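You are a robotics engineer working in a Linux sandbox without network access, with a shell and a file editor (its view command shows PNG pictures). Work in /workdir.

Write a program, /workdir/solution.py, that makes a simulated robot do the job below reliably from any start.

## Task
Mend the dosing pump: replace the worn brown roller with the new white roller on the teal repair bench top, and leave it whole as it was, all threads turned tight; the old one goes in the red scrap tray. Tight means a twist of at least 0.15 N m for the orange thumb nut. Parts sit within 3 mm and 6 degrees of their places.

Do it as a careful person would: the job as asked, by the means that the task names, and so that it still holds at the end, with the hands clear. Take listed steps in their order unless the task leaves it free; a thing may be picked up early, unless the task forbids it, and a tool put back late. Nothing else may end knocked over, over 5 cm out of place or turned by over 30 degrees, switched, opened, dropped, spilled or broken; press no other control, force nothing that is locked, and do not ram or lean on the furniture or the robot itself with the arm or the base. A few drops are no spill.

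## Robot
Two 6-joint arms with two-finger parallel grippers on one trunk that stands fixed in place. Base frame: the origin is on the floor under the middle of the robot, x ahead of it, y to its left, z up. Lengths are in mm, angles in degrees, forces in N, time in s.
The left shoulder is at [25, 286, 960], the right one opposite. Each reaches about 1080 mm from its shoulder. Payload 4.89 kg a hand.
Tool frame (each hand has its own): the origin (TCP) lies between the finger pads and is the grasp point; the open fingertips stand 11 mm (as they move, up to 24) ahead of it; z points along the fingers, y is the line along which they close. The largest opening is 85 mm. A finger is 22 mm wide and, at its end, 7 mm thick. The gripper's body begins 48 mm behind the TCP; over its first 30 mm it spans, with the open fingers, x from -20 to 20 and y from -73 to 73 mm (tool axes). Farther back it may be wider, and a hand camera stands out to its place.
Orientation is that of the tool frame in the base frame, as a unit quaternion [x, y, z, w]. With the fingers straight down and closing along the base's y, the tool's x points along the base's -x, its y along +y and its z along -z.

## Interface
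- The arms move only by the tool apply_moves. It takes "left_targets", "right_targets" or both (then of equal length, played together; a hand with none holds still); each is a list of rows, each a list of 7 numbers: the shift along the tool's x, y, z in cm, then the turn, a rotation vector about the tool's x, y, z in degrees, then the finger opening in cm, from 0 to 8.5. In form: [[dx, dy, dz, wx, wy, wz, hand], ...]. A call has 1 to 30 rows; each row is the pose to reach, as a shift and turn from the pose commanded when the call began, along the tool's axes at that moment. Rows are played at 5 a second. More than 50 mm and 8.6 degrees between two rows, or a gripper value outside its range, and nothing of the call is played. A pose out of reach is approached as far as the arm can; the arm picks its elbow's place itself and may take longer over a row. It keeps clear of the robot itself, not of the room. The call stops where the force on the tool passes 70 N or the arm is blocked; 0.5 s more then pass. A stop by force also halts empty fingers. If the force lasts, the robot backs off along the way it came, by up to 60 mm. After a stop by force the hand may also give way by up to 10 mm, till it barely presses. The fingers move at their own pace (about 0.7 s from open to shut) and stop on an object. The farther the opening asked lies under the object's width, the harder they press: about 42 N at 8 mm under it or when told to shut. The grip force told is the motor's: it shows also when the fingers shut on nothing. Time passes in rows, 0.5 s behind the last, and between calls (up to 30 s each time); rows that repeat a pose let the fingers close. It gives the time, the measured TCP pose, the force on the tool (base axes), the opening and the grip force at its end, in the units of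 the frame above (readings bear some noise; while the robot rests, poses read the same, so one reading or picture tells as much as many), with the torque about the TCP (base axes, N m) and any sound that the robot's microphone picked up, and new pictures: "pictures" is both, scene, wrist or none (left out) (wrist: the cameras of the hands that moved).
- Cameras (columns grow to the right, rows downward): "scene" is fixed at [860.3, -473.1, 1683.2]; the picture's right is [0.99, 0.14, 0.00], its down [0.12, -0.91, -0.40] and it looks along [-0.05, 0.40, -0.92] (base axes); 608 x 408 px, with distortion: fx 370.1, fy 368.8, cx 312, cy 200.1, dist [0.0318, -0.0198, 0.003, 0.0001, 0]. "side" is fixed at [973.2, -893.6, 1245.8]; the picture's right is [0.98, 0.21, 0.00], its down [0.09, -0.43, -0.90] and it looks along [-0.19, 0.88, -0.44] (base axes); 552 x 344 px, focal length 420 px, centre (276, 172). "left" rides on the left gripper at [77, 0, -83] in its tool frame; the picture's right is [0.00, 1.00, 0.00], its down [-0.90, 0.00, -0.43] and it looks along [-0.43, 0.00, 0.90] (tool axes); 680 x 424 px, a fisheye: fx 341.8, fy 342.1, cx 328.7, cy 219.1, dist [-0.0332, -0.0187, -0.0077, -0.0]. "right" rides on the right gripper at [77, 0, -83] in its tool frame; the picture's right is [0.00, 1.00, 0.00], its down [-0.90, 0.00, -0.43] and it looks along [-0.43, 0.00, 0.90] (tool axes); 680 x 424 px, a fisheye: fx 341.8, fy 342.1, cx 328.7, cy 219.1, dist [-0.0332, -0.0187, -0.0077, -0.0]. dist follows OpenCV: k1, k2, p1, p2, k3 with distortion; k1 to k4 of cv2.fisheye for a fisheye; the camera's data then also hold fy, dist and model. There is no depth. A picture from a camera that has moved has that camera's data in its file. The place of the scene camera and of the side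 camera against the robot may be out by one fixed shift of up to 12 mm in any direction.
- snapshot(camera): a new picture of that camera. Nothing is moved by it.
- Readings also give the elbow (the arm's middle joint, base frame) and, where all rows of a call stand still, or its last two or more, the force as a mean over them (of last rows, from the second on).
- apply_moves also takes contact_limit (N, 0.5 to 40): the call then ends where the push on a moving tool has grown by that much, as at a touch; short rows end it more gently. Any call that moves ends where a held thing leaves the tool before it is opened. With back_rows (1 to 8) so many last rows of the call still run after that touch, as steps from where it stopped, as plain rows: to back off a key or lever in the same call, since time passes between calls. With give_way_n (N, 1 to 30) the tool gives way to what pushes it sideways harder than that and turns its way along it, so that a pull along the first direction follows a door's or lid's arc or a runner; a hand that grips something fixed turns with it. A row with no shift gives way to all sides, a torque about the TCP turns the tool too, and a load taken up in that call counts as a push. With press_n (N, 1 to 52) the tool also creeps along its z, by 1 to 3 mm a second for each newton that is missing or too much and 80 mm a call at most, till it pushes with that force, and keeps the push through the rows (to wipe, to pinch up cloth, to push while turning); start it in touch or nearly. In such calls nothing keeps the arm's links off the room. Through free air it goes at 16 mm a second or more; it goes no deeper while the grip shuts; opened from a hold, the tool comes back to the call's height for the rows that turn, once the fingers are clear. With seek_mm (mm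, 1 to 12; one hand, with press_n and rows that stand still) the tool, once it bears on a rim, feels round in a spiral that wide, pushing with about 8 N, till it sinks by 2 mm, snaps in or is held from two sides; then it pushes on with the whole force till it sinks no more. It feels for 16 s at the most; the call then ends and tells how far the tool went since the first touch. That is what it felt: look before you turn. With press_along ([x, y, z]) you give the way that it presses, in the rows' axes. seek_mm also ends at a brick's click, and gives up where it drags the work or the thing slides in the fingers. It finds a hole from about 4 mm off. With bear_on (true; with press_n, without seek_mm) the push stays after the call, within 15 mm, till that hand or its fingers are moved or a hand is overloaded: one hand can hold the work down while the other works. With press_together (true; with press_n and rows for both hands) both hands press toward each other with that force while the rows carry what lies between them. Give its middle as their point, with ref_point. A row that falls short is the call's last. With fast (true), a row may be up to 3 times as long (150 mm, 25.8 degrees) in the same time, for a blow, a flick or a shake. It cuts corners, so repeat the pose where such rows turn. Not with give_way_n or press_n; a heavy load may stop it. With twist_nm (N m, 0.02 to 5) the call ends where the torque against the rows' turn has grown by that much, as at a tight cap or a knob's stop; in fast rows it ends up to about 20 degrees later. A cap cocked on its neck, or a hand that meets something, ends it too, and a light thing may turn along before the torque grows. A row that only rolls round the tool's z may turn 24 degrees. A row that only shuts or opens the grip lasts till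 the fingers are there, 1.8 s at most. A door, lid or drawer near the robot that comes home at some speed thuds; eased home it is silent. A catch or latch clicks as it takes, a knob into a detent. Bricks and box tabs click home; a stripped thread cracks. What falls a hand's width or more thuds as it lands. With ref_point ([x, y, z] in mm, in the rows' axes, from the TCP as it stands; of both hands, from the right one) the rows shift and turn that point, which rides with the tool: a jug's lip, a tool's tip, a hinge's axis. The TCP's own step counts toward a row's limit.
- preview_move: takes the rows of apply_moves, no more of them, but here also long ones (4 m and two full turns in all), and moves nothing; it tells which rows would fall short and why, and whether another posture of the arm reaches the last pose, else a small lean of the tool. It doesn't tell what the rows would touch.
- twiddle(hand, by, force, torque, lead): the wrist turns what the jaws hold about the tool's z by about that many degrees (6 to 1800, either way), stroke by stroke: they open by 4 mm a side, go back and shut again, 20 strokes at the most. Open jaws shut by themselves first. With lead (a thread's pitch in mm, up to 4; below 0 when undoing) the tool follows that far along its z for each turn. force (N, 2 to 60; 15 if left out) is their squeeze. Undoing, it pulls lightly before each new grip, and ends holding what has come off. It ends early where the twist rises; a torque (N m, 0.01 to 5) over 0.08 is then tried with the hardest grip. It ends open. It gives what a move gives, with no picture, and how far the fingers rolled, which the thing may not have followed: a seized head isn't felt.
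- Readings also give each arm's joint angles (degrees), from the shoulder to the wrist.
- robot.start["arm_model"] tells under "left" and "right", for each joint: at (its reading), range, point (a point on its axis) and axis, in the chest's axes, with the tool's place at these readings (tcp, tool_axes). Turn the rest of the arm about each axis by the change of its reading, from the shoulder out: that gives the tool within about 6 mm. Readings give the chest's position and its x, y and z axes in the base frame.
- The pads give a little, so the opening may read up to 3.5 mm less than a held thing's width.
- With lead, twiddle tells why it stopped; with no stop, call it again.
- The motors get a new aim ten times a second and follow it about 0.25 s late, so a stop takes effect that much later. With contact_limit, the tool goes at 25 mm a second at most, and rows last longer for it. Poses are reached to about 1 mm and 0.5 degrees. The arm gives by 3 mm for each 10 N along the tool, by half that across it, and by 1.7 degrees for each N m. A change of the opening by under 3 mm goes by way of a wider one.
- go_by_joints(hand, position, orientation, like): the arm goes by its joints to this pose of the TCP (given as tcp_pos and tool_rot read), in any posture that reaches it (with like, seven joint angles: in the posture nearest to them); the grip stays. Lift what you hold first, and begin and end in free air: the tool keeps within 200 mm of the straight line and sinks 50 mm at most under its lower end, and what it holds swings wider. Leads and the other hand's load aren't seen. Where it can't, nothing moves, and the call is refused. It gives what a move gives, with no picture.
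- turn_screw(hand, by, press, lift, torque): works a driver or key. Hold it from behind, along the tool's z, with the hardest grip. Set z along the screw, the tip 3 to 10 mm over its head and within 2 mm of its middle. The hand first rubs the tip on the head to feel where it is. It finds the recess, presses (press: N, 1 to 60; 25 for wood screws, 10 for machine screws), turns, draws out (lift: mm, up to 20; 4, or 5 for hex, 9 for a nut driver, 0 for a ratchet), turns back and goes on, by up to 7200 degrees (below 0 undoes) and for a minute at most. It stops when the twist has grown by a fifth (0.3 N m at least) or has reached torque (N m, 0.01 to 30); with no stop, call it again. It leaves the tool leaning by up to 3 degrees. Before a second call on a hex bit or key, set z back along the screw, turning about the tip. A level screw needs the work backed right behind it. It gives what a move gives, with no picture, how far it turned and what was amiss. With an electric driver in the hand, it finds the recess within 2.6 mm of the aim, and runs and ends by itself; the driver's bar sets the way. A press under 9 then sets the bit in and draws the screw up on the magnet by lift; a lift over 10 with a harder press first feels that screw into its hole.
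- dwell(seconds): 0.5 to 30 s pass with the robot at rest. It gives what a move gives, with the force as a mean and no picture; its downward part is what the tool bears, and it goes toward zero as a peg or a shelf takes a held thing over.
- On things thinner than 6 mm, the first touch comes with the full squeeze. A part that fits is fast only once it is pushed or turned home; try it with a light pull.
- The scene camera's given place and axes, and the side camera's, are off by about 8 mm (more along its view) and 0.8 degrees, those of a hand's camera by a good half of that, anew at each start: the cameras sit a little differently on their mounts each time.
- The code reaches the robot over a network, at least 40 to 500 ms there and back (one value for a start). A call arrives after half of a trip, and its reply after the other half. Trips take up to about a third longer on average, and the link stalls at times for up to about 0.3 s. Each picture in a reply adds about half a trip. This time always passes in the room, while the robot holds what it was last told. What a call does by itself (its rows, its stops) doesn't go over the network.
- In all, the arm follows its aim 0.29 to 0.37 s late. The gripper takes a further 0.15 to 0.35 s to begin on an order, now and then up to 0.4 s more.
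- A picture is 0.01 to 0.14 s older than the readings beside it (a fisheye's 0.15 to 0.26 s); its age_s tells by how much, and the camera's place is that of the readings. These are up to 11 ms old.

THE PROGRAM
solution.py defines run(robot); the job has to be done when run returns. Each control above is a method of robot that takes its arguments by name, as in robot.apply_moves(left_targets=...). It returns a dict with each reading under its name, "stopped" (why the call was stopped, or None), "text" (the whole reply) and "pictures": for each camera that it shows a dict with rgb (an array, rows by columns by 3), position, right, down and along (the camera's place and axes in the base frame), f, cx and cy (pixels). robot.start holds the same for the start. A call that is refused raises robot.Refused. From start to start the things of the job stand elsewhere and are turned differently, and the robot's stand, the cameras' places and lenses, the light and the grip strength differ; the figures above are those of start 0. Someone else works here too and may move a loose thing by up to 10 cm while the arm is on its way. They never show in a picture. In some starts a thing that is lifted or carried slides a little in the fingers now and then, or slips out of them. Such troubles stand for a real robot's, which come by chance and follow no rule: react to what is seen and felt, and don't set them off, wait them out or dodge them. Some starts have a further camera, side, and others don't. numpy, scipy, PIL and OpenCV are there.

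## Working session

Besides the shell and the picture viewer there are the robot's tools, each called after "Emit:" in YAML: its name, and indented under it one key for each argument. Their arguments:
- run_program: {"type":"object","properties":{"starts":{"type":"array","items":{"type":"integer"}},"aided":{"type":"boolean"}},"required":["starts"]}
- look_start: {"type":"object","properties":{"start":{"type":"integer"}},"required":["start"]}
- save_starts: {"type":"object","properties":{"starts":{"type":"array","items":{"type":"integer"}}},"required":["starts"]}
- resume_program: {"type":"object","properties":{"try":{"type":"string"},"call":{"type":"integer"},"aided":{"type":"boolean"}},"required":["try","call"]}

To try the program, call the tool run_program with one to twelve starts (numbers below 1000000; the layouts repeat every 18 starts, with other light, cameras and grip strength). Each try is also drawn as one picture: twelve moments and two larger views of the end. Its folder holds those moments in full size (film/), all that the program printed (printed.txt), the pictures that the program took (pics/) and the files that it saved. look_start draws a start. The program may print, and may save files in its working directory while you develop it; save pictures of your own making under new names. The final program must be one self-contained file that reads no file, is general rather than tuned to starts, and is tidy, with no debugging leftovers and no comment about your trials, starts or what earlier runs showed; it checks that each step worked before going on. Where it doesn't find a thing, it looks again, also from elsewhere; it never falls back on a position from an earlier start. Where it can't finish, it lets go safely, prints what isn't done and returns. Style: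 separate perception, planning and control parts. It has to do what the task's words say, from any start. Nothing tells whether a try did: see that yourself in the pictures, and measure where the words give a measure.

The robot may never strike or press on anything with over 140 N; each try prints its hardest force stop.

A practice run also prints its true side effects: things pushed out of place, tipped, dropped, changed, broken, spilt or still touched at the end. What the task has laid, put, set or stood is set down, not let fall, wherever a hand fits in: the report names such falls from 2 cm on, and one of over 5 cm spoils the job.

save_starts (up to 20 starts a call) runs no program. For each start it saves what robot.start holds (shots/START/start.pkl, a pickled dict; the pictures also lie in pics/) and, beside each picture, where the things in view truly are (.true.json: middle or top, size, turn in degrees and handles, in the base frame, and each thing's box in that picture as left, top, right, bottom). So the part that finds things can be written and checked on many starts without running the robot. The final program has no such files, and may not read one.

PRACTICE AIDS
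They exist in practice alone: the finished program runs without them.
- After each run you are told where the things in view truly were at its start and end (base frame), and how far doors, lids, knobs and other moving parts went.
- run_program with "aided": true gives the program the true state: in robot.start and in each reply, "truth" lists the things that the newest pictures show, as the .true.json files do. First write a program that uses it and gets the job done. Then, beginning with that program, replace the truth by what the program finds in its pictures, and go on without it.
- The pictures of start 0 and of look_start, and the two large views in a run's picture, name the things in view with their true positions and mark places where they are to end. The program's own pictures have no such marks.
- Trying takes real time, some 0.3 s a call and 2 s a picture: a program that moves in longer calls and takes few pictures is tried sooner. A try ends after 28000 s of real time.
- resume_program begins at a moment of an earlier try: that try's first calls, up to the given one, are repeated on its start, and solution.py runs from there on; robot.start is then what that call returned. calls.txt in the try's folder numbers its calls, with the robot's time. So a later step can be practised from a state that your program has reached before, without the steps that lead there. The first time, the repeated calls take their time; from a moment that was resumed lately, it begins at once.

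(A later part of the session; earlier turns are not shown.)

Emit:
run_program:
  starts: [5009,5010,5011,5012]
  aided: true

```text
start 5009: the program ran to its end; ended at 1187 s after 565 calls; force stops 1, the hardest at 219 N; side effects: pressed on mend bench with the arm or base; picture: runs/034_start5009/film.png
truly, at the start (base frame, mm): white roller middle [680.0, 11.0, 753.0], turned -110.0 degrees; white roller middle [881.0, -132.0, 786.0], turned -45.0 degrees; blue rotor disc middle [886.0, -151.0, 809.0], turned -45.0 degrees; clear pump cover middle [886.0, -151.0, 810.0], turned -45.0 degrees; orange thumb nut middle [846.0, -111.0, 822.0], turned -45.0 degrees; orange thumb nut middle [926.0, -190.0, 822.0], turned -45.0 degrees; worn brown roller middle [873.0, -164.0, 786.0], turned -45.0 degrees; scrap top [1056.0, -278.0, 744.0], turned -45.0 degrees
truly, at the end (base frame, mm): white roller middle [680.0, 11.0, 753.0], turned -110.0 degrees; white roller middle [881.0, -132.0, 786.0], turned -45.0 degrees; blue rotor disc middle [886.0, -151.0, 809.0], turned 75.0 degrees; clear pump cover middle [794.0, -259.0, 744.0], turned -44.0 degrees; orange thumb nut middle [775.0, -86.0, 747.0], turned -26.0 degrees; orange thumb nut middle [890.0, -310.0, 747.0], turned 20.0 degrees; worn brown roller middle [873.0, -164.0, 786.0], turned -45.0 degrees; scrap top [1056.0, -278.0, 744.0], turned -45.0 degrees; dosing pump middle [903.0, -134.0, 783.0], turned -45.0 degrees
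cal [0.58, 2.28, 8.3, -0.22, -0.18, -0.17] [886.24, -150.6, 739.89] -45.03 0.3
LANDED blue rotor disc [-307.0, -116.0, 10.0] tilt 180 yaw -157
-- edge upturned 0
   back on
Trying again: the rotor disc slipped out of the fingers.
LANDED blue rotor disc [-72.0, -82.0, 22.0] tilt 29 yaw 13
-- drop knob up 29
   back on
Trying again: the rotor disc slipped out of the fingers.
LANDED blue rotor disc [-58.0, -81.0, 22.0] tilt 30 yaw 120
-- drop knob up 31
   back on
Trying again: the rotor disc slipped out of the fingers.
LANDED blue rotor disc [-105.0, -70.0, 10.0] tilt 0 yaw -47
-- drop knob up 0
   back on
Trying again: the rotor disc slipped out of the fingers.
LANDED blue rotor disc [-53.0, -78.0, 28.0] tilt 62 yaw -19
-- drop knob up 63
   back on
Trying again: the rotor disc slipped out of the fingers.
LANDED blue rotor disc [-26.0, -99.0, 10.0] tilt 180 yaw -68
-- drop upturned 0
   back on
Trying again: the rotor disc slipped out of the fingers.
LANDED blue rotor disc [-51.0, -78.0, 29.0] tilt 67 yaw 136
-- drop knob up 68
Trying again: the rotor disc did not go onto its seat.
   back on
The pump is mended.
calls 565 pics 98 sim 1186.6 wall 1643 cpu 63

start 5010: the program ran to its end; ended at 875 s after 531 calls; force stops 2, the hardest at 398 N; side effects: pressed on mend bench with the arm or base; picture: runs/034_start5010/film.png
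truly, at the start (base frame, mm): white roller middle [781.0, -89.0, 753.0], turned -8.0 degrees; white roller middle [904.0, -156.0, 786.0], turned -45.0 degrees; blue rotor disc middle [886.0, -151.0, 809.0], turned -45.0 degrees; clear pump cover middle [886.0, -151.0, 810.0], turned -45.0 degrees; orange thumb nut middle [846.0, -111.0, 822.0], turned -45.0 degrees; orange thumb nut middle [926.0, -190.0, 822.0], turned -45.0 degrees; worn brown roller middle [873.0, -164.0, 786.0], turned -45.0 degrees; scrap top [1056.0, -278.0, 744.0], turned -45.0 degrees
truly, at the end (base frame, mm): white roller middle [781.0, -89.0, 753.0], turned -8.0 degrees; white roller middle [904.0, -156.0, 786.0], turned -44.0 degrees; white roller middle [881.0, -133.0, 786.0], turned -45.0 degrees; blue rotor disc middle [886.0, -150.0, 809.0], turned 75.0 degrees; clear pump cover middle [795.0, -257.0, 744.0], turned -45.0 degrees; orange thumb nut middle [729.0, -65.0, 747.0], turned 10.0 degrees; orange thumb nut middle [889.0, -311.0, 747.0], turned 20.0 degrees; worn brown roller middle [872.0, -165.0, 786.0], turned -43.0 degrees; scrap top [1056.0, -278.0, 744.0], turned -45.0 degrees; dosing pump middle [903.0, -134.0, 783.0], turned -45.0 degrees
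cal [-2.6, -2.2, -6.7, 0.27, -0.19, -0.28] [885.93, -151.14, 739.46] -44.95 0.29
set-up failed the hand could not get where it was going
-- edge knob up None
Trying again: the hand could not get where it was going.
Trying again: the hand could not get where it was going.
Trying again: the hand could not get where it was going.
Trying again: the hand could not get where it was going.
Trying again: the hand could not get where it was going.
Trying again: the hand could not get where it was going.
Trying again: the hand could not get where it was going.
Trying again: the hand could not get where it was going.
Trying again: the hand could not get where it was going.
Trying again: the hand could not get where it was going.
Trying again: the hand could not get where it was going.
LANDED blue rotor disc [-233.0, 56.0, 14.0] tilt 142 yaw 111
   back on
Trying again: the rotor disc slipped out of the fingers.
LANDED blue rotor disc [-65.0, -81.0, 23.0] tilt 29 yaw 20
-- drop knob up 29
   back on
Trying again: the rotor disc slipped out of the fingers.
LANDED blue rotor disc [-60.0, -76.0, 24.0] tilt 35 yaw 126
-- drop knob up 0
   back on
Trying again: the rotor disc slipped out of the fingers.
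LANDED blue rotor disc [-7.0, -83.0, 22.0] tilt 28 yaw 123
-- drop knob up 27
   back on
Trying again: the rotor disc slipped out of the fingers.
LANDED blue rotor disc [-55.0, -78.0, 23.0] tilt 32 yaw -122
-- drop knob up 32
   back on
Trying again: the rotor disc slipped out of the fingers.
LANDED blue rotor disc [-53.0, -81.0, 28.0] tilt 52 yaw -22
-- drop knob up 52
   back on
Trying again: the rotor disc slipped out of the fingers.
LANDED blue rotor disc [-59.0, -75.0, 24.0] tilt 35 yaw 130
-- drop knob up 0
   back on
The pump is mended.
calls 531 pics 85 sim 874.7 wall 1358 cpu 53

start 5011: the program ran to its end; ended at 1080 s after 591 calls; force stops 2, the hardest at 274 N; side effects: pressed on mend bench with the arm or base; picture: runs/034_start5011/film.png
truly, at the start (base frame, mm): white roller middle [801.0, -67.0, 753.0], turned 171.0 degrees; white roller middle [881.0, -132.0, 786.0], turned -45.0 degrees; blue rotor disc middle [886.0, -151.0, 809.0], turned -45.0 degrees; clear pump cover middle [886.0, -151.0, 810.0], turned -45.0 degrees; orange thumb nut middle [846.0, -111.0, 822.0], turned -45.0 degrees; orange thumb nut middle [926.0, -190.0, 822.0], turned -45.0 degrees; worn brown roller middle [873.0, -164.0, 786.0], turned -45.0 degrees; scrap top [1056.0, -278.0, 744.0], turned -45.0 degrees
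truly, at the end (base frame, mm): white roller middle [801.0, -67.0, 753.0], turned 171.0 degrees; white roller middle [881.0, -132.0, 786.0], turned -45.0 degrees; blue rotor disc middle [886.0, -151.0, 809.0], turned -163.0 degrees; clear pump cover middle [793.0, -257.0, 744.0], turned -44.0 degrees; orange thumb nut middle [742.0, -86.0, 747.0], turned 2.0 degrees; orange thumb nut middle [890.0, -311.0, 747.0], turned 22.0 degrees; worn brown roller middle [872.0, -164.0, 786.0], turned -14.0 degrees; scrap top [1056.0, -278.0, 744.0], turned -45.0 degrees; dosing pump middle [903.0, -134.0, 783.0], turned -45.0 degrees
cal [-1.0, -2.48, 2.45, 0.64, 0.3, -0.43] [885.89, -150.51, 739.77] -45.05 0.28
LANDED blue rotor disc [-289.0, -77.0, 10.0] tilt 180 yaw -174
-- edge upturned 0
Trying again: the rotor disc slipped out of the fingers.
   back on
Trying again: the rotor disc slipped out of the fingers.
LANDED blue rotor disc [-47.0, -82.0, 28.0] tilt 58 yaw -167
-- drop knob up 59
   back on
Trying again: the rotor disc slipped out of the fingers.
LANDED blue rotor disc [-103.0, -67.0, 13.0] tilt 142 yaw -169
Trying again: the rotor disc slipped out of the fingers.
-- drop upturned 38
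   back on
Trying again: the rotor disc slipped out of the fingers.
LANDED blue rotor disc [-83.0, -87.0, 10.0] tilt 0 yaw -118
-- drop knob up 0
   back on
Trying again: the rotor disc slipped out of the fingers.
LANDED blue rotor disc [-13.0, -79.0, 28.0] tilt 59 yaw -136
-- drop knob up 60
   back on
Trying again: the rotor disc slipped out of the fingers.
LANDED blue rotor disc [-8.0, -80.0, 22.0] tilt 30 yaw 32
-- drop knob up 30
   back on
Trying again: the rotor disc slipped out of the fingers.
LANDED blue rotor disc [-56.0, -81.0, 22.0] tilt 29 yaw 134
-- drop knob up 29
   back on
The pump is mended.
calls 591 pics 105 sim 1080.1 wall 1606 cpu 76

start 5012: the program ran to its end; ended at 417 s after 211 calls; force stops 5, the hardest at 264 N; side effects: pressed on mend bench with the arm or base; picture: runs/034_start5012/film.png
truly, at the start (base frame, mm): white roller middle [738.0, -116.0, 753.0], turned -123.0 degrees; blue rotor disc middle [886.0, -151.0, 809.0], turned -45.0 degrees; clear pump cover middle [886.0, -151.0, 810.0], turned -45.0 degrees; orange thumb nut middle [846.0, -111.0, 822.0], turned -45.0 degrees; orange thumb nut middle [926.0, -190.0, 822.0], turned -45.0 degrees; worn brown roller middle [873.0, -164.0, 786.0], turned -45.0 degrees; scrap top [1056.0, -278.0, 744.0], turned -45.0 degrees
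truly, at the end (base frame, mm): white roller middle [738.0, -116.0, 753.0], turned -123.0 degrees; white roller middle [907.0, -154.0, 786.0], turned -47.0 degrees; white roller middle [885.0, -130.0, 786.0], turned -47.0 degrees; blue rotor disc middle [608.0, -120.0, 750.0], turned 93.0 degrees; clear pump cover middle [793.0, -256.0, 744.0], turned -45.0 degrees; orange thumb nut middle [775.0, -81.0, 747.0], turned -20.0 degrees; orange thumb nut middle [889.0, -311.0, 747.0], turned 20.0 degrees; worn brown roller middle [875.0, -162.0, 786.0], turned -47.0 degrees; scrap top [1056.0, -278.0, 744.0], turned -45.0 degrees; dosing pump middle [906.0, -133.0, 783.0], turned -47.0 degrees; red scrap tray middle [1056.0, -278.0, 753.0], turned -45.0 degrees; leaflet middle [1184.0, -37.0, 873.0], turned -26.0 degrees
cal [-2.24, -4.73, 0.07, 0.2, 0.35, -0.16] [885.99, -151.14, 739.84] -44.86 0.27
set-up failed the hand could not get where it was going
-- edge knob up None
Trying again: the hand could not get where it was going.
Trying again: the hand could not get where it was going.
Trying again: the hand could not get where it was going.
Trying again: the hand could not get where it was going.
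Trying again: the hand could not get where it was going.
Trying again: the hand could not get where it was going.
Trying again: the hand could not get where it was going.
Trying again: the hand could not get where it was going.
Trying again: the hand could not get where it was going.
Trying again: the hand could not get where it was going.
Trying again: the hand could not get where it was going.
Stopped, because the hand could not get where it was going. Not done: drill.
The hand has stopped short of its resting place: the hand could not get where it was going.
calls 211 pics 22 sim 417.2 wall 852 cpu 18
```

```bash
cd /workdir && cp dev/main_v6.py solution.py && ls runs | tail -30 && for s in 5009 5010 5011 5012; do echo == $s; grep -n -i "stop\|could not" runs/034_start$s/log.txt | head -20; done
```

```text
028_start4011
029_start4001
030_start4012
030_start4013
030_start4014
030_start4015
030_start4016
030_start4017
030_start4018
030_start4019
030_start4020
030_start4021
030_start4022
030_start4023
031_start4014
031_start5001
031_start5002
031_start5003
032_start5004
032_start5005
032_start5016
032_start5019
033_start5001
033_start5003
033_start5006
033_start5008
034_start5009
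034_start5010
034_start5011
034_start5012
== 5009
110:70 t=172.9 apply (13, [0.0, 0.05, 1.48, 0.0, 0.0, 0.0, 0.0]) {'contact_limit': 2.5} -> [773.7, -93.5, 767.2] J7 0.0 w 24.7 F [-0.3, 0.0, -1.0] T [-0.01, 0.02, 0.01] STOP stopped in row 8 (right hand): the force on the tool changed by as much as was asked; the commanded pose now l
175:112 t=281.6 apply (13, [0.06, 0.07, 1.55, 0.0, 0.0, 0.0, 0.0]) {'contact_limit': 2.5} -> [889.7, -310.2, 766.7] J7 -47.1 w 25.7 F [-0.2, -0.8, 0.4] T [0.01, -0.01, 0.01] STOP stopped in row 7 (right hand): the force on the tool changed by as much as was asked; the commanded pose now l
206:127 t=311.6 apply (13, [0.23, 0.07, 1.48, 0.0, 0.0, 0.0, 0.0]) {'contact_limit': 2.5} -> [795.2, -258.6, 762.6] J7 47.3 w 56.1 F [0.4, -0.4, 0.2] T [0.03, -0.01, 0.01] STOP stopped in row 7 (right hand): the force on the tool changed by as much as was asked; the commanded pose now l
244:145 t=344.4 apply (12, [0.16, 0.05, 1.39, 0.0, 0.0, 0.0, 0.0]) {'contact_limit': 2.5} -> [717.4, -158.0, 772.8] J7 -34.1 w 18.5 F [0.0, 0.4, 0.7] T [-0.04, -0.04, 0.01] STOP stopped in row 7 (right hand): the force on the tool changed by as much as was asked; the commanded pose now l
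281:162 t=375.7 apply (13, [-1.32, 0.11, 0.71, 0.0, 0.0, 0.0, 0.0]) {'contact_limit': 2.5} -> [567.4, -21.8, 772.8] J7 -88.1 w 17.9 F [0.1, -0.9, -0.2] T [-0.01, -0.02, 0.03] STOP stopped in row 6 (right hand): the force on the tool changed by as much as was asked; the commanded pose now l
287:165 t=382.2 apply (21, [3.19, -0.01, 2.15, -50.47, -50.52, 79.24, 8.5])  -> [668.9, 2.9, 815.0] J7 -53.1 w 79.5 F [5.7, 0.4, -9.0] T [-0.09, -1.4, -0.22] STOP stopped in row 1 (right hand): the force on the tool passed its limit at 219 N (the readings are from after th
335:186 t=426.9 apply (11, [-0.86, -0.03, 0.97, 0.0, 0.0, 0.0, 0.0]) {'contact_limit': 2.5} -> [726.6, -147.8, 771.4] J7 -23.0 w 53.5 F [0.8, -0.7, 0.3] T [0.0, 0.02, 0.0] STOP stopped in row 6 (right hand): the force on the tool changed by as much as was asked; the commanded pose now l
375:205 t=470.6 apply (13, [-1.29, 0.04, 0.77, 0.0, 0.0, 0.0, 0.0]) {'contact_limit': 2.5} -> [647.3, -152.9, 772.4] J7 -1.2 w 53.6 F [0.2, 0.8, 0.3] T [-0.03, 0.02, -0.05] STOP stopped in row 8 (right hand): the force on the tool changed by as much as was asked; the commanded pose now l
435:233 t=526.9 apply (8, [0.0, 0.01, 1.08, 0.0, 0.0, 0.0, 0.0]) {'contact_limit': 4} -> [885.8, -151.3, 835.6] J7 -36.0 w 18.2 F [-1.1, 0.3, 0.8] T [-0.02, 0.06, 0.01] STOP stopped in row 6 (right hand): the force on the tool changed by as much as was asked; the commanded pose now l
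521:271 t=597.0 apply (8, [0.54, 0.0, 0.98, 0.0, 0.0, 0.0, 0.0]) {'contact_limit': 4} -> [883.0, -148.2, 836.0] J7 42.5 w 17.0 F [-0.9, -0.6, -0.5] T [-0.03, -0.03, 0.04] STOP stopped in row 7 (right hand): the force on the tool changed by as much as was asked; the commanded pose now l
712:356 t=756.5 apply (8, [0.0, 0.0, 1.15, 0.0, 0.0, 0.0, 0.0]) {'contact_limit': 4} -> [886.5, -151.3, 835.1] J7 84.0 w 18.0 F [-0.8, 0.4, 0.6] T [-0.01, 0.02, 0.03] STOP stopped in row 6 (right hand): the force on the tool changed by as much as was asked; the commanded pose now l
800:396 t=837.0 apply (8, [0.34, -0.01, 1.08, 0.0, 0.0, 0.0, 0.0]) {'contact_limit': 4} -> [887.2, -151.0, 836.6] J7 30.6 w 17.7 F [-1.3, 0.5, 0.3] T [0.0, 0.05, -0.05] STOP stopped in row 8 (right hand): the force on the tool changed by as much as was asked; the commanded pose now l
894:437 t=918.4 apply (13, [-0.98, 0.01, 1.11, 0.0, 0.0, 0.0, 0.0]) {'contact_limit': 2.5} -> [726.8, -148.3, 770.8] J7 -22.7 w 53.5 F [0.0, -0.7, 0.4] T [0.02, 0.02, 0.03] STOP stopped in row 8 (right hand): the force on the tool changed by as much as was asked; the commanded pose now l
934:456 t=962.0 apply (14, [-1.36, -0.04, 0.83, 0.0, 0.0, 0.0, 0.0]) {'contact_limit': 2.5} -> [647.3, -153.6, 773.5] J7 -0.9 w 53.7 F [-0.7, -0.3, 0.4] T [-0.04, 0.02, -0.03] STOP stopped in row 8 (right hand): the force on the tool changed by as much as was asked; the commanded pose now l
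993:483 t=1011.4 apply (8, [-0.0, 0.0, 1.14, 0.0, 0.0, 0.0, 0.0]) {'contact_limit': 4} -> [886.1, -151.7, 836.1] J7 -37.3 w 17.8 F [-0.4, -0.5, 0.3] T [-0.06, 0.01, -0.01] STOP stopped in row 6 (right hand): the force on the tool changed by as much as was asked; the commanded pose now l
995:485 t=1014.8 apply (4, [0.0, 0.0, 0.48, 0.0, 0.0, 0.0, 0.0]) {'contact_limit': 4} -> [885.9, -151.8, 831.8] J7 -37.8 w 17.8 F [-0.8, -0.2, 0.0] T [0.01, 0.0, -0.01] STOP stopped in row 3 (right hand): the force on the tool changed by as much as was asked; the commanded pose now l
1081:523 t=1085.2 apply (8, [0.43, -0.0, 1.02, 0.0, 0.0, 0.0, 0.0]) {'contact_limit': 4} -> [885.3, -149.2, 836.6] J7 88.7 w 17.9 F [0.3, 0.0, -0.5] T [0.04, 0.04, 0.0] STOP stopped in row 6 (right hand): the force on the tool changed by as much as was asked; the commanded pose now l
1083:525 t=1088.7 apply (5, [0.29, -0.0, 0.68, 0.0, 0.0, 0.0, 0.0]) {'contact_limit': 4} -> [885.5, -149.0, 836.6] J7 88.7 w 17.9 F [-0.6, 0.7, 1.1] T [0.07, -0.04, 0.03] STOP stopped in row 4 (right hand): the force on the tool changed by as much as was asked; the commanded pose now l
1091:530 t=1119.2 apply (13, [0.54, 0.07, 1.39, 0.0, 0.0, 0.0, 0.0]) {'contact_limit': 2.5} -> [714.8, -161.4, 771.9] J7 -37.3 w 17.9 F [0.1, -0.2, 0.2] T [-0.01, -0.05, 0.04] STOP stopped in row 8 (right hand): the force on the tool changed by as much as was asked; the commanded pose now l
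1157:559 t=1174.1 apply (8, [-0.01, -0.0, 1.13, 0.0, 0.0, 0.0, 0.0]) {'contact_limit': 4} -> [886.3, -151.6, 832.1] J7 -35.5 w 17.8 F [-0.1, -0.2, 0.3] T [0.01, -0.02, -0.03] STOP stopped in row 8 (right hand): the force on the tool changed by as much as was asked; the commanded pose now l
== 5010
111:71 t=147.8 apply (13, [-0.04, -0.06, 1.46, 0.0, 0.0, 0.0, 0.0]) {'contact_limit': 2.5} -> [728.4, -65.4, 767.2] J7 -27.4 w 24.7 F [-0.5, 0.6, 0.9] T [0.02, 0.01, -0.01] STOP stopped in row 7 (right hand): the force on the tool changed by as much as was asked; the commanded pose now l
176:113 t=242.4 apply (13, [-0.05, 0.1, 1.48, 0.0, 0.0, 0.0, 0.0]) {'contact_limit': 2.5} -> [890.7, -310.3, 768.3] J7 -47.1 w 25.5 F [-1.0, 0.8, 0.9] T [-0.01, 0.01, -0.04] STOP stopped in row 7 (right hand): the force on the tool changed by as much as was asked; the commanded pose now l
207:128 t=267.0 apply (13, [0.04, -0.05, 1.46, 0.0, 0.0, 0.0, 0.0]) {'contact_limit': 2.5} -> [795.3, -257.3, 761.9] J7 47.5 w 55.8 F [0.2, 0.3, -1.3] T [-0.01, 0.02, 0.0] STOP stopped in row 8 (right hand): the force on the tool changed by as much as was asked; the commanded pose now l
245:146 t=293.1 apply (13, [-0.03, 0.12, 1.53, 0.0, 0.0, 0.0, 0.0]) {'contact_limit': 2.5} -> [717.3, -158.8, 773.1] J7 -34.5 w 18.2 F [-0.2, -0.4, -0.2] T [-0.02, 0.0, -0.05] STOP stopped in row 7 (right hand): the force on the tool changed by as much as was asked; the commanded pose now l
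282:163 t=318.0 apply (13, [-1.39, -0.06, 0.63, 0.0, 0.0, 0.0, 0.0]) {'contact_limit': 2.5} -> [568.4, -23.8, 772.5] J7 -89.0 w 18.1 F [-0.1, 0.9, 0.8] T [0.0, 0.01, 0.04] STOP stopped in row 7 (right hand): the force on the tool changed by as much as was asked; the commanded pose now l
288:166 t=323.6 apply (21, [3.22, -0.04, 1.97, -50.31, -50.2, 79.51, 8.5])  -> [683.0, 2.6, 835.5] J7 -75.4 w 46.5 F [106.8, -5.5, -50.6] T [-1.47, -7.97, -1.96] STOP stopped in row 1 (right hand): the force on the tool passed its limit at 398 N (the readings are from after th
289:167 t=324.5 apply (1, [1.96, -2.24, -0.33, 0.0, 0.0, 0.0, 8.5])  -> [741.1, 20.6, 829.7] J7 -59.1 w 39.3 F [-0.2, -0.8, 1.0] T [0.05, 0.07, 0.01] STOP stopped in row 1 (right hand): the force on the tool passed its limit at 230 N (the readings are from after th
290:168 t=325.7 apply (21, [13.01, 8.38, -5.54, -81.51, -20.5, 22.04, 8.5])  -> [819.5, 36.4, 848.3] J7 -55.6 w 79.6 F [46.8, -9.6, -3.6] T [-0.72, -2.25, -1.87] STOP stopped in row 2 (right hand): the arm was blocked; the commanded pose is now the measured one
291:169 t=326.3 apply (1, [0.63, -2.92, -0.3, 0.0, 0.0, 0.0, 8.5])  -> [820.7, 40.0, 847.7] J7 -53.0 w 84.7 F [13.3, 3.8, 5.3] T [0.33, -0.11, -0.98] STOP stopped in row 1 (right hand): the arm was blocked (forearm on something outside); the commanded pose is now t
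293:## 170 t=327.4 set-up failed the hand could not get where it was going
300:## 173 t=330.6 Trying again: the hand could not get where it was going.
305:## 176 t=333.9 Trying again: the hand could not get where it was going.
310:## 179 t=337.3 Trying again: the hand could not get where it was going.
315:## 182 t=340.7 Trying again: the hand could not get where it was going.
320:## 185 t=344.1 Trying again: the hand could not get where it was going.
325:## 188 t=347.4 Trying again: the hand could not get where it was going.
330:## 191 t=350.9 Trying again: the hand could not get where it was going.
335:## 194 t=354.3 Trying again: the hand could not get where it was going.
340:## 197 t=357.7 Trying again: the hand could not get where it was going.
345:## 200 t=361.1 Trying again: the hand could not get where it was going.
== 5011
115:74 t=161.8 apply (13, [-0.06, 0.07, 1.53, 0.0, 0.0, 0.0, 0.0]) {'contact_limit': 2.5} -> [744.4, -95.7, 768.3] J7 -29.6 w 24.8 F [-0.2, -0.3, 0.8] T [0.02, 0.0, 0.01] STOP stopped in row 8 (right hand): the force on the tool changed by as much as was asked; the commanded pose now l
180:116 t=260.3 apply (13, [0.04, 0.11, 1.49, 0.0, 0.0, 0.0, 0.0]) {'contact_limit': 2.5} -> [890.0, -310.7, 766.6] J7 -46.8 w 25.3 F [-0.5, -0.2, 0.0] T [-0.02, 0.03, 0.02] STOP stopped in row 8 (right hand): the force on the tool changed by as much as was asked; the commanded pose now l
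211:131 t=285.8 apply (13, [-0.02, 0.09, 1.52, 0.0, 0.0, 0.0, 0.0]) {'contact_limit': 2.5} -> [792.8, -256.4, 762.7] J7 47.3 w 56.1 F [-0.6, 0.6, 0.5] T [-0.06, -0.04, 0.01] STOP stopped in row 7 (right hand): the force on the tool changed by as much as was asked; the commanded pose now l
249:149 t=313.1 apply (12, [-0.01, -0.01, 1.41, 0.0, 0.0, 0.0, 0.0]) {'contact_limit': 2.5} -> [716.9, -156.6, 772.6] J7 -33.8 w 18.1 F [-0.2, 0.9, 0.2] T [0.0, 0.02, -0.01] STOP stopped in row 7 (right hand): the force on the tool changed by as much as was asked; the commanded pose now l
286:166 t=339.9 apply (14, [-1.37, -0.05, 0.8, 0.0, 0.0, 0.0, 0.0]) {'contact_limit': 2.5} -> [568.1, -24.0, 772.5] J7 -88.8 w 18.2 F [1.0, 0.4, 0.2] T [-0.04, -0.04, 0.0] STOP stopped in row 8 (right hand): the force on the tool changed by as much as was asked; the commanded pose now l
292:169 t=345.1 apply (21, [3.25, 0.02, 2.06, -50.37, -50.17, 79.6, 8.5])  -> [653.8, 31.4, 862.1] J7 -77.0 w 52.7 F [201.7, -18.6, 222.5] T [5.27, 9.08, -3.17] STOP stopped in row 1 (right hand): the force on the tool passed its limit at 274 N (the readings are from after th
293:170 t=346.7 apply (1, [1.37, -2.66, -0.25, 0.0, 0.0, 0.0, 8.5])  -> [705.1, -14.0, 815.8] J7 -56.0 w 54.9 F [0.2, -0.5, -1.2] T [-0.03, -0.04, -0.01] STOP stopped in row 1 (right hand): the force on the tool passed its limit at 269 N (the readings are from after th
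352:196 t=395.0 apply (13, [-0.9, 0.02, 1.16, 0.0, 0.0, 0.0, 0.0]) {'contact_limit': 2.5} -> [727.3, -147.3, 770.7] J7 -22.3 w 53.1 F [0.3, -0.1, 1.0] T [0.03, 0.0, -0.02] STOP stopped in row 8 (right hand): the force on the tool changed by as much as was asked; the commanded pose now l
389:213 t=427.3 apply (23, [1.31, 6.25, -1.87, -17.41, 75.07, 52.46, 0.0])  -> [689.9, -158.0, 815.7] J7 -41.9 w 0.0 F [0.9, 0.4, 0.8] T [0.02, 0.0, -0.04] STOP stopped in row 10 (right hand): the held thing left the tool; the commanded pose is now the measured one
434:232 t=461.1 apply (13, [-0.92, 0.01, 1.21, 0.0, 0.0, 0.0, 0.0]) {'contact_limit': 2.5} -> [726.1, -147.9, 771.8] J7 -22.7 w 53.8 F [-0.7, -0.3, 1.1] T [-0.03, 0.02, -0.01] STOP stopped in row 8 (right hand): the force on the tool changed by as much as was asked; the commanded pose now l
474:251 t=499.6 apply (13, [-1.24, -0.02, 0.75, 0.0, 0.0, 0.0, 0.0]) {'contact_limit': 2.5} -> [647.2, -153.4, 773.9] J7 -1.2 w 53.7 F [0.4, -0.1, 0.2] T [-0.01, 0.01, -0.01] STOP stopped in row 7 (right hand): the force on the tool changed by as much as was asked; the commanded pose now l
533:278 t=541.5 apply (8, [-0.0, 0.0, 1.15, 0.0, 0.0, 0.0, 0.0]) {'contact_limit': 4} -> [885.8, -150.8, 832.0] J7 -35.6 w 18.2 F [0.6, 0.1, 0.0] T [0.04, -0.01, -0.01] STOP stopped in row 8 (right hand): the force on the tool changed by as much as was asked; the commanded pose now l
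648:328 t=619.9 apply (7, [5.95, 5.61, -0.96, 0.09, 0.02, 0.33, 0.0])  -> [811.4, -155.0, 858.2] J7 -35.7 w 0.2 F [0.7, -0.1, -0.1] T [-0.01, 0.01, 0.02] STOP stopped in row 7 (right hand): the held thing left the tool; the commanded pose is now the measured one
706:352 t=661.2 apply (5, [-0.18, 0.12, 1.65, -0.81, -0.16, -0.19, 0.0]) {'contact_limit': 3} -> [718.8, -153.7, 810.6] J7 56.6 w 5.1 F [0.3, -0.6, 0.4] T [0.01, -0.01, -0.02] STOP stopped in row 4 (right hand): the force on the tool changed by as much as was asked; the commanded pose now l
741:369 t=695.7 apply (11, [-5.61, 0.32, -0.75, 0.42, 37.74, -0.89, 0.0])  -> [723.3, -147.4, 796.1] J7 -22.8 w 11.0 F [0.0, 1.3, 8.1] T [0.24, 0.27, -0.01] STOP stopped in row 11 (right hand): the held thing left the tool; the commanded pose is now the measured one
782:388 t=736.7 apply (12, [-1.25, -0.02, 0.68, 0.0, 0.0, 0.0, 0.0]) {'contact_limit': 2.5} -> [647.6, -152.2, 772.5] J7 -1.1 w 53.6 F [-0.2, -0.7, -0.3] T [-0.01, 0.04, 0.0] STOP stopped in row 7 (right hand): the force on the tool changed by as much as was asked; the commanded pose now l
840:414 t=776.9 apply (8, [-0.0, -0.0, 1.07, 0.0, 0.0, 0.0, 0.0]) {'contact_limit': 4} -> [886.3, -150.7, 836.1] J7 -35.1 w 17.7 F [-0.4, 0.0, 0.4] T [0.02, 0.01, -0.01] STOP stopped in row 7 (right hand): the force on the tool changed by as much as was asked; the commanded pose now l
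946:462 t=850.7 apply (7, [-0.0, -0.0, 0.99, 0.0, 0.0, 0.0, 0.0]) {'contact_limit': 4} -> [885.8, -150.4, 835.4] J7 -156.4 w 18.2 F [2.0, -1.1, -0.3] T [-0.03, -0.06, -0.05] STOP stopped in row 6 (right hand): the force on the tool changed by as much as was asked; the commanded pose now l
1032:500 t=913.6 apply (8, [0.56, 0.0, 1.0, 0.0, 0.0, 0.0, 0.0]) {'contact_limit': 4} -> [883.2, -150.6, 836.7] J7 -4.0 w 17.9 F [-1.3, -0.2, -0.6] T [-0.01, -0.05, 0.01] STOP stopped in row 7 (right hand): the force on the tool changed by as much as was asked; the commanded pose now l
1034:502 t=916.6 apply (5, [0.31, 0.0, 0.54, 0.0, 0.0, 0.0, 0.0]) {'contact_limit': 4} -> [883.3, -151.2, 835.7] J7 -4.2 w 17.9 F [0.6, -0.6, -0.9] T [-0.03, -0.02, -0.06] STOP stopped in row 4 (right hand): the force on the tool changed by as much as was asked; the commanded pose now l
== 5012
111:71 t=162.1 apply (13, [-0.01, 0.12, 1.51, 0.0, 0.0, 0.0, 0.0]) {'contact_limit': 2.5} -> [775.7, -65.6, 767.7] J7 1.3 w 24.8 F [-0.1, 0.8, 1.7] T [0.0, 0.0, -0.02] STOP stopped in row 7 (right hand): the force on the tool changed by as much as was asked; the commanded pose now l
175:112 t=263.4 apply (13, [-0.02, 0.09, 1.52, 0.0, 0.0, 0.0, 0.0]) {'contact_limit': 2.5} -> [889.4, -311.0, 768.7] J7 -47.1 w 25.6 F [0.0, -0.4, -0.2] T [-0.04, 0.01, 0.06] STOP stopped in row 7 (right hand): the force on the tool changed by as much as was asked; the commanded pose now l
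206:127 t=290.5 apply (14, [-0.04, 0.09, 1.62, 0.0, 0.0, 0.0, 0.0]) {'contact_limit': 2.5} -> [793.4, -256.7, 761.6] J7 47.2 w 55.7 F [0.0, 0.4, 0.5] T [-0.04, -0.02, -0.02] STOP stopped in row 9 (right hand): the force on the tool changed by as much as was asked; the commanded pose now l
244:145 t=319.3 apply (13, [-0.06, 0.05, 1.5, 0.0, 0.0, 0.0, 0.0]) {'contact_limit': 2.5} -> [687.0, -158.7, 773.3] J7 -34.1 w 18.1 F [0.1, 0.1, 0.5] T [0.0, 0.02, -0.02] STOP stopped in row 7 (right hand): the force on the tool changed by as much as was asked; the commanded pose now l
281:162 t=347.6 apply (14, [-1.44, 0.02, 0.72, 0.0, 0.0, 0.0, 0.0]) {'contact_limit': 2.5} -> [567.5, -23.8, 773.1] J7 -89.7 w 18.2 F [-0.7, 0.2, 1.3] T [-0.03, 0.0, 0.01] STOP stopped in row 8 (right hand): the force on the tool changed by as much as was asked; the commanded pose now l
287:165 t=353.1 apply (21, [3.06, -0.01, 2.05, -50.23, -50.29, 79.61, 8.5])  -> [695.2, 30.9, 898.0] J7 -108.3 w 17.0 F [60.5, -67.5, 109.0] T [-1.13, 5.18, 4.23] STOP stopped in row 1 (right hand): the force on the tool passed its limit at 264 N (the readings are from after th
288:166 t=355.6 apply (1, [1.43, -2.63, -0.06, 0.0, 0.0, 0.0, 8.5])  -> [798.5, -1.7, 898.9] J7 -119.5 w 19.0 F [23.3, -1.2, 8.4] T [0.35, -0.43, -0.83] STOP stopped in row 1 (right hand): the force on the tool passed its limit at 192 N (the readings are from after th
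289:167 t=358.5 apply (27, [8.66, 14.25, -9.61, -71.3, -35.49, 14.7, 8.5])  -> [834.7, -17.9, 909.5] J7 -134.1 w 63.9 F [10.6, -12.2, 39.3] T [0.35, 3.22, 0.54] STOP stopped in row 1 (right hand): the force on the tool passed its limit at 170 N (the readings are from after th
290:168 t=359.5 apply (1, [2.0, -2.23, 0.03, 0.0, 0.0, 0.0, 8.5])  -> [826.0, -38.7, 916.3] J7 -136.4 w 68.6 F [25.8, -32.5, 20.4] T [-1.65, -0.02, 1.9] STOP stopped in row 1 (right hand): the arm was blocked (arm near the robot's body); the commanded pose is now the 
291:169 t=363.4 apply (27, [7.14, 13.77, -15.55, -77.92, -34.22, 18.2, 8.5])  -> [890.8, -69.6, 848.3] J7 -53.3 w 64.4 F [11.9, 2.1, 3.5] T [0.25, 0.3, -0.96] STOP stopped in row 1 (right hand): the force on the tool passed its limit at 144 N (the readings are from after th
292:170 t=364.8 apply (1, [0.44, -2.95, -0.29, 0.0, 0.0, 0.0, 8.5])  -> [900.7, -73.2, 844.4] J7 -50.1 w 83.5 F [-4.9, 9.4, 15.9] T [0.93, 0.62, -0.09] STOP stopped in row 1 (right hand): the force on the tool passed its limit at 104 N (the readings are from after th
293:## 170 t=364.8 set-up failed the hand could not get where it was going
297:171 t=366.6 apply (19, [22.54, 10.26, -18.97, -81.56, -18.98, 2.32, 8.5])  -> [898.1, -77.8, 841.6] J7 -52.1 w 84.0 F [-0.2, -3.2, -0.7] T [-0.62, -0.6, -0.7] STOP stopped in row 2 (right hand): the arm was blocked (forearm on something outside); the commanded pose is now t
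301:## 174 t=370.3 Trying again: the hand could not get where it was going.
306:## 177 t=374.1 Trying again: the hand could not get where it was going.
311:## 180 t=377.9 Trying again: the hand could not get where it was going.
316:## 183 t=381.8 Trying again: the hand could not get where it was going.
321:## 186 t=385.6 Trying again: the hand could not get where it was going.
326:## 189 t=389.4 Trying again: the hand could not get where it was going.
331:## 192 t=393.3 Trying again: the hand could not get where it was going.
```

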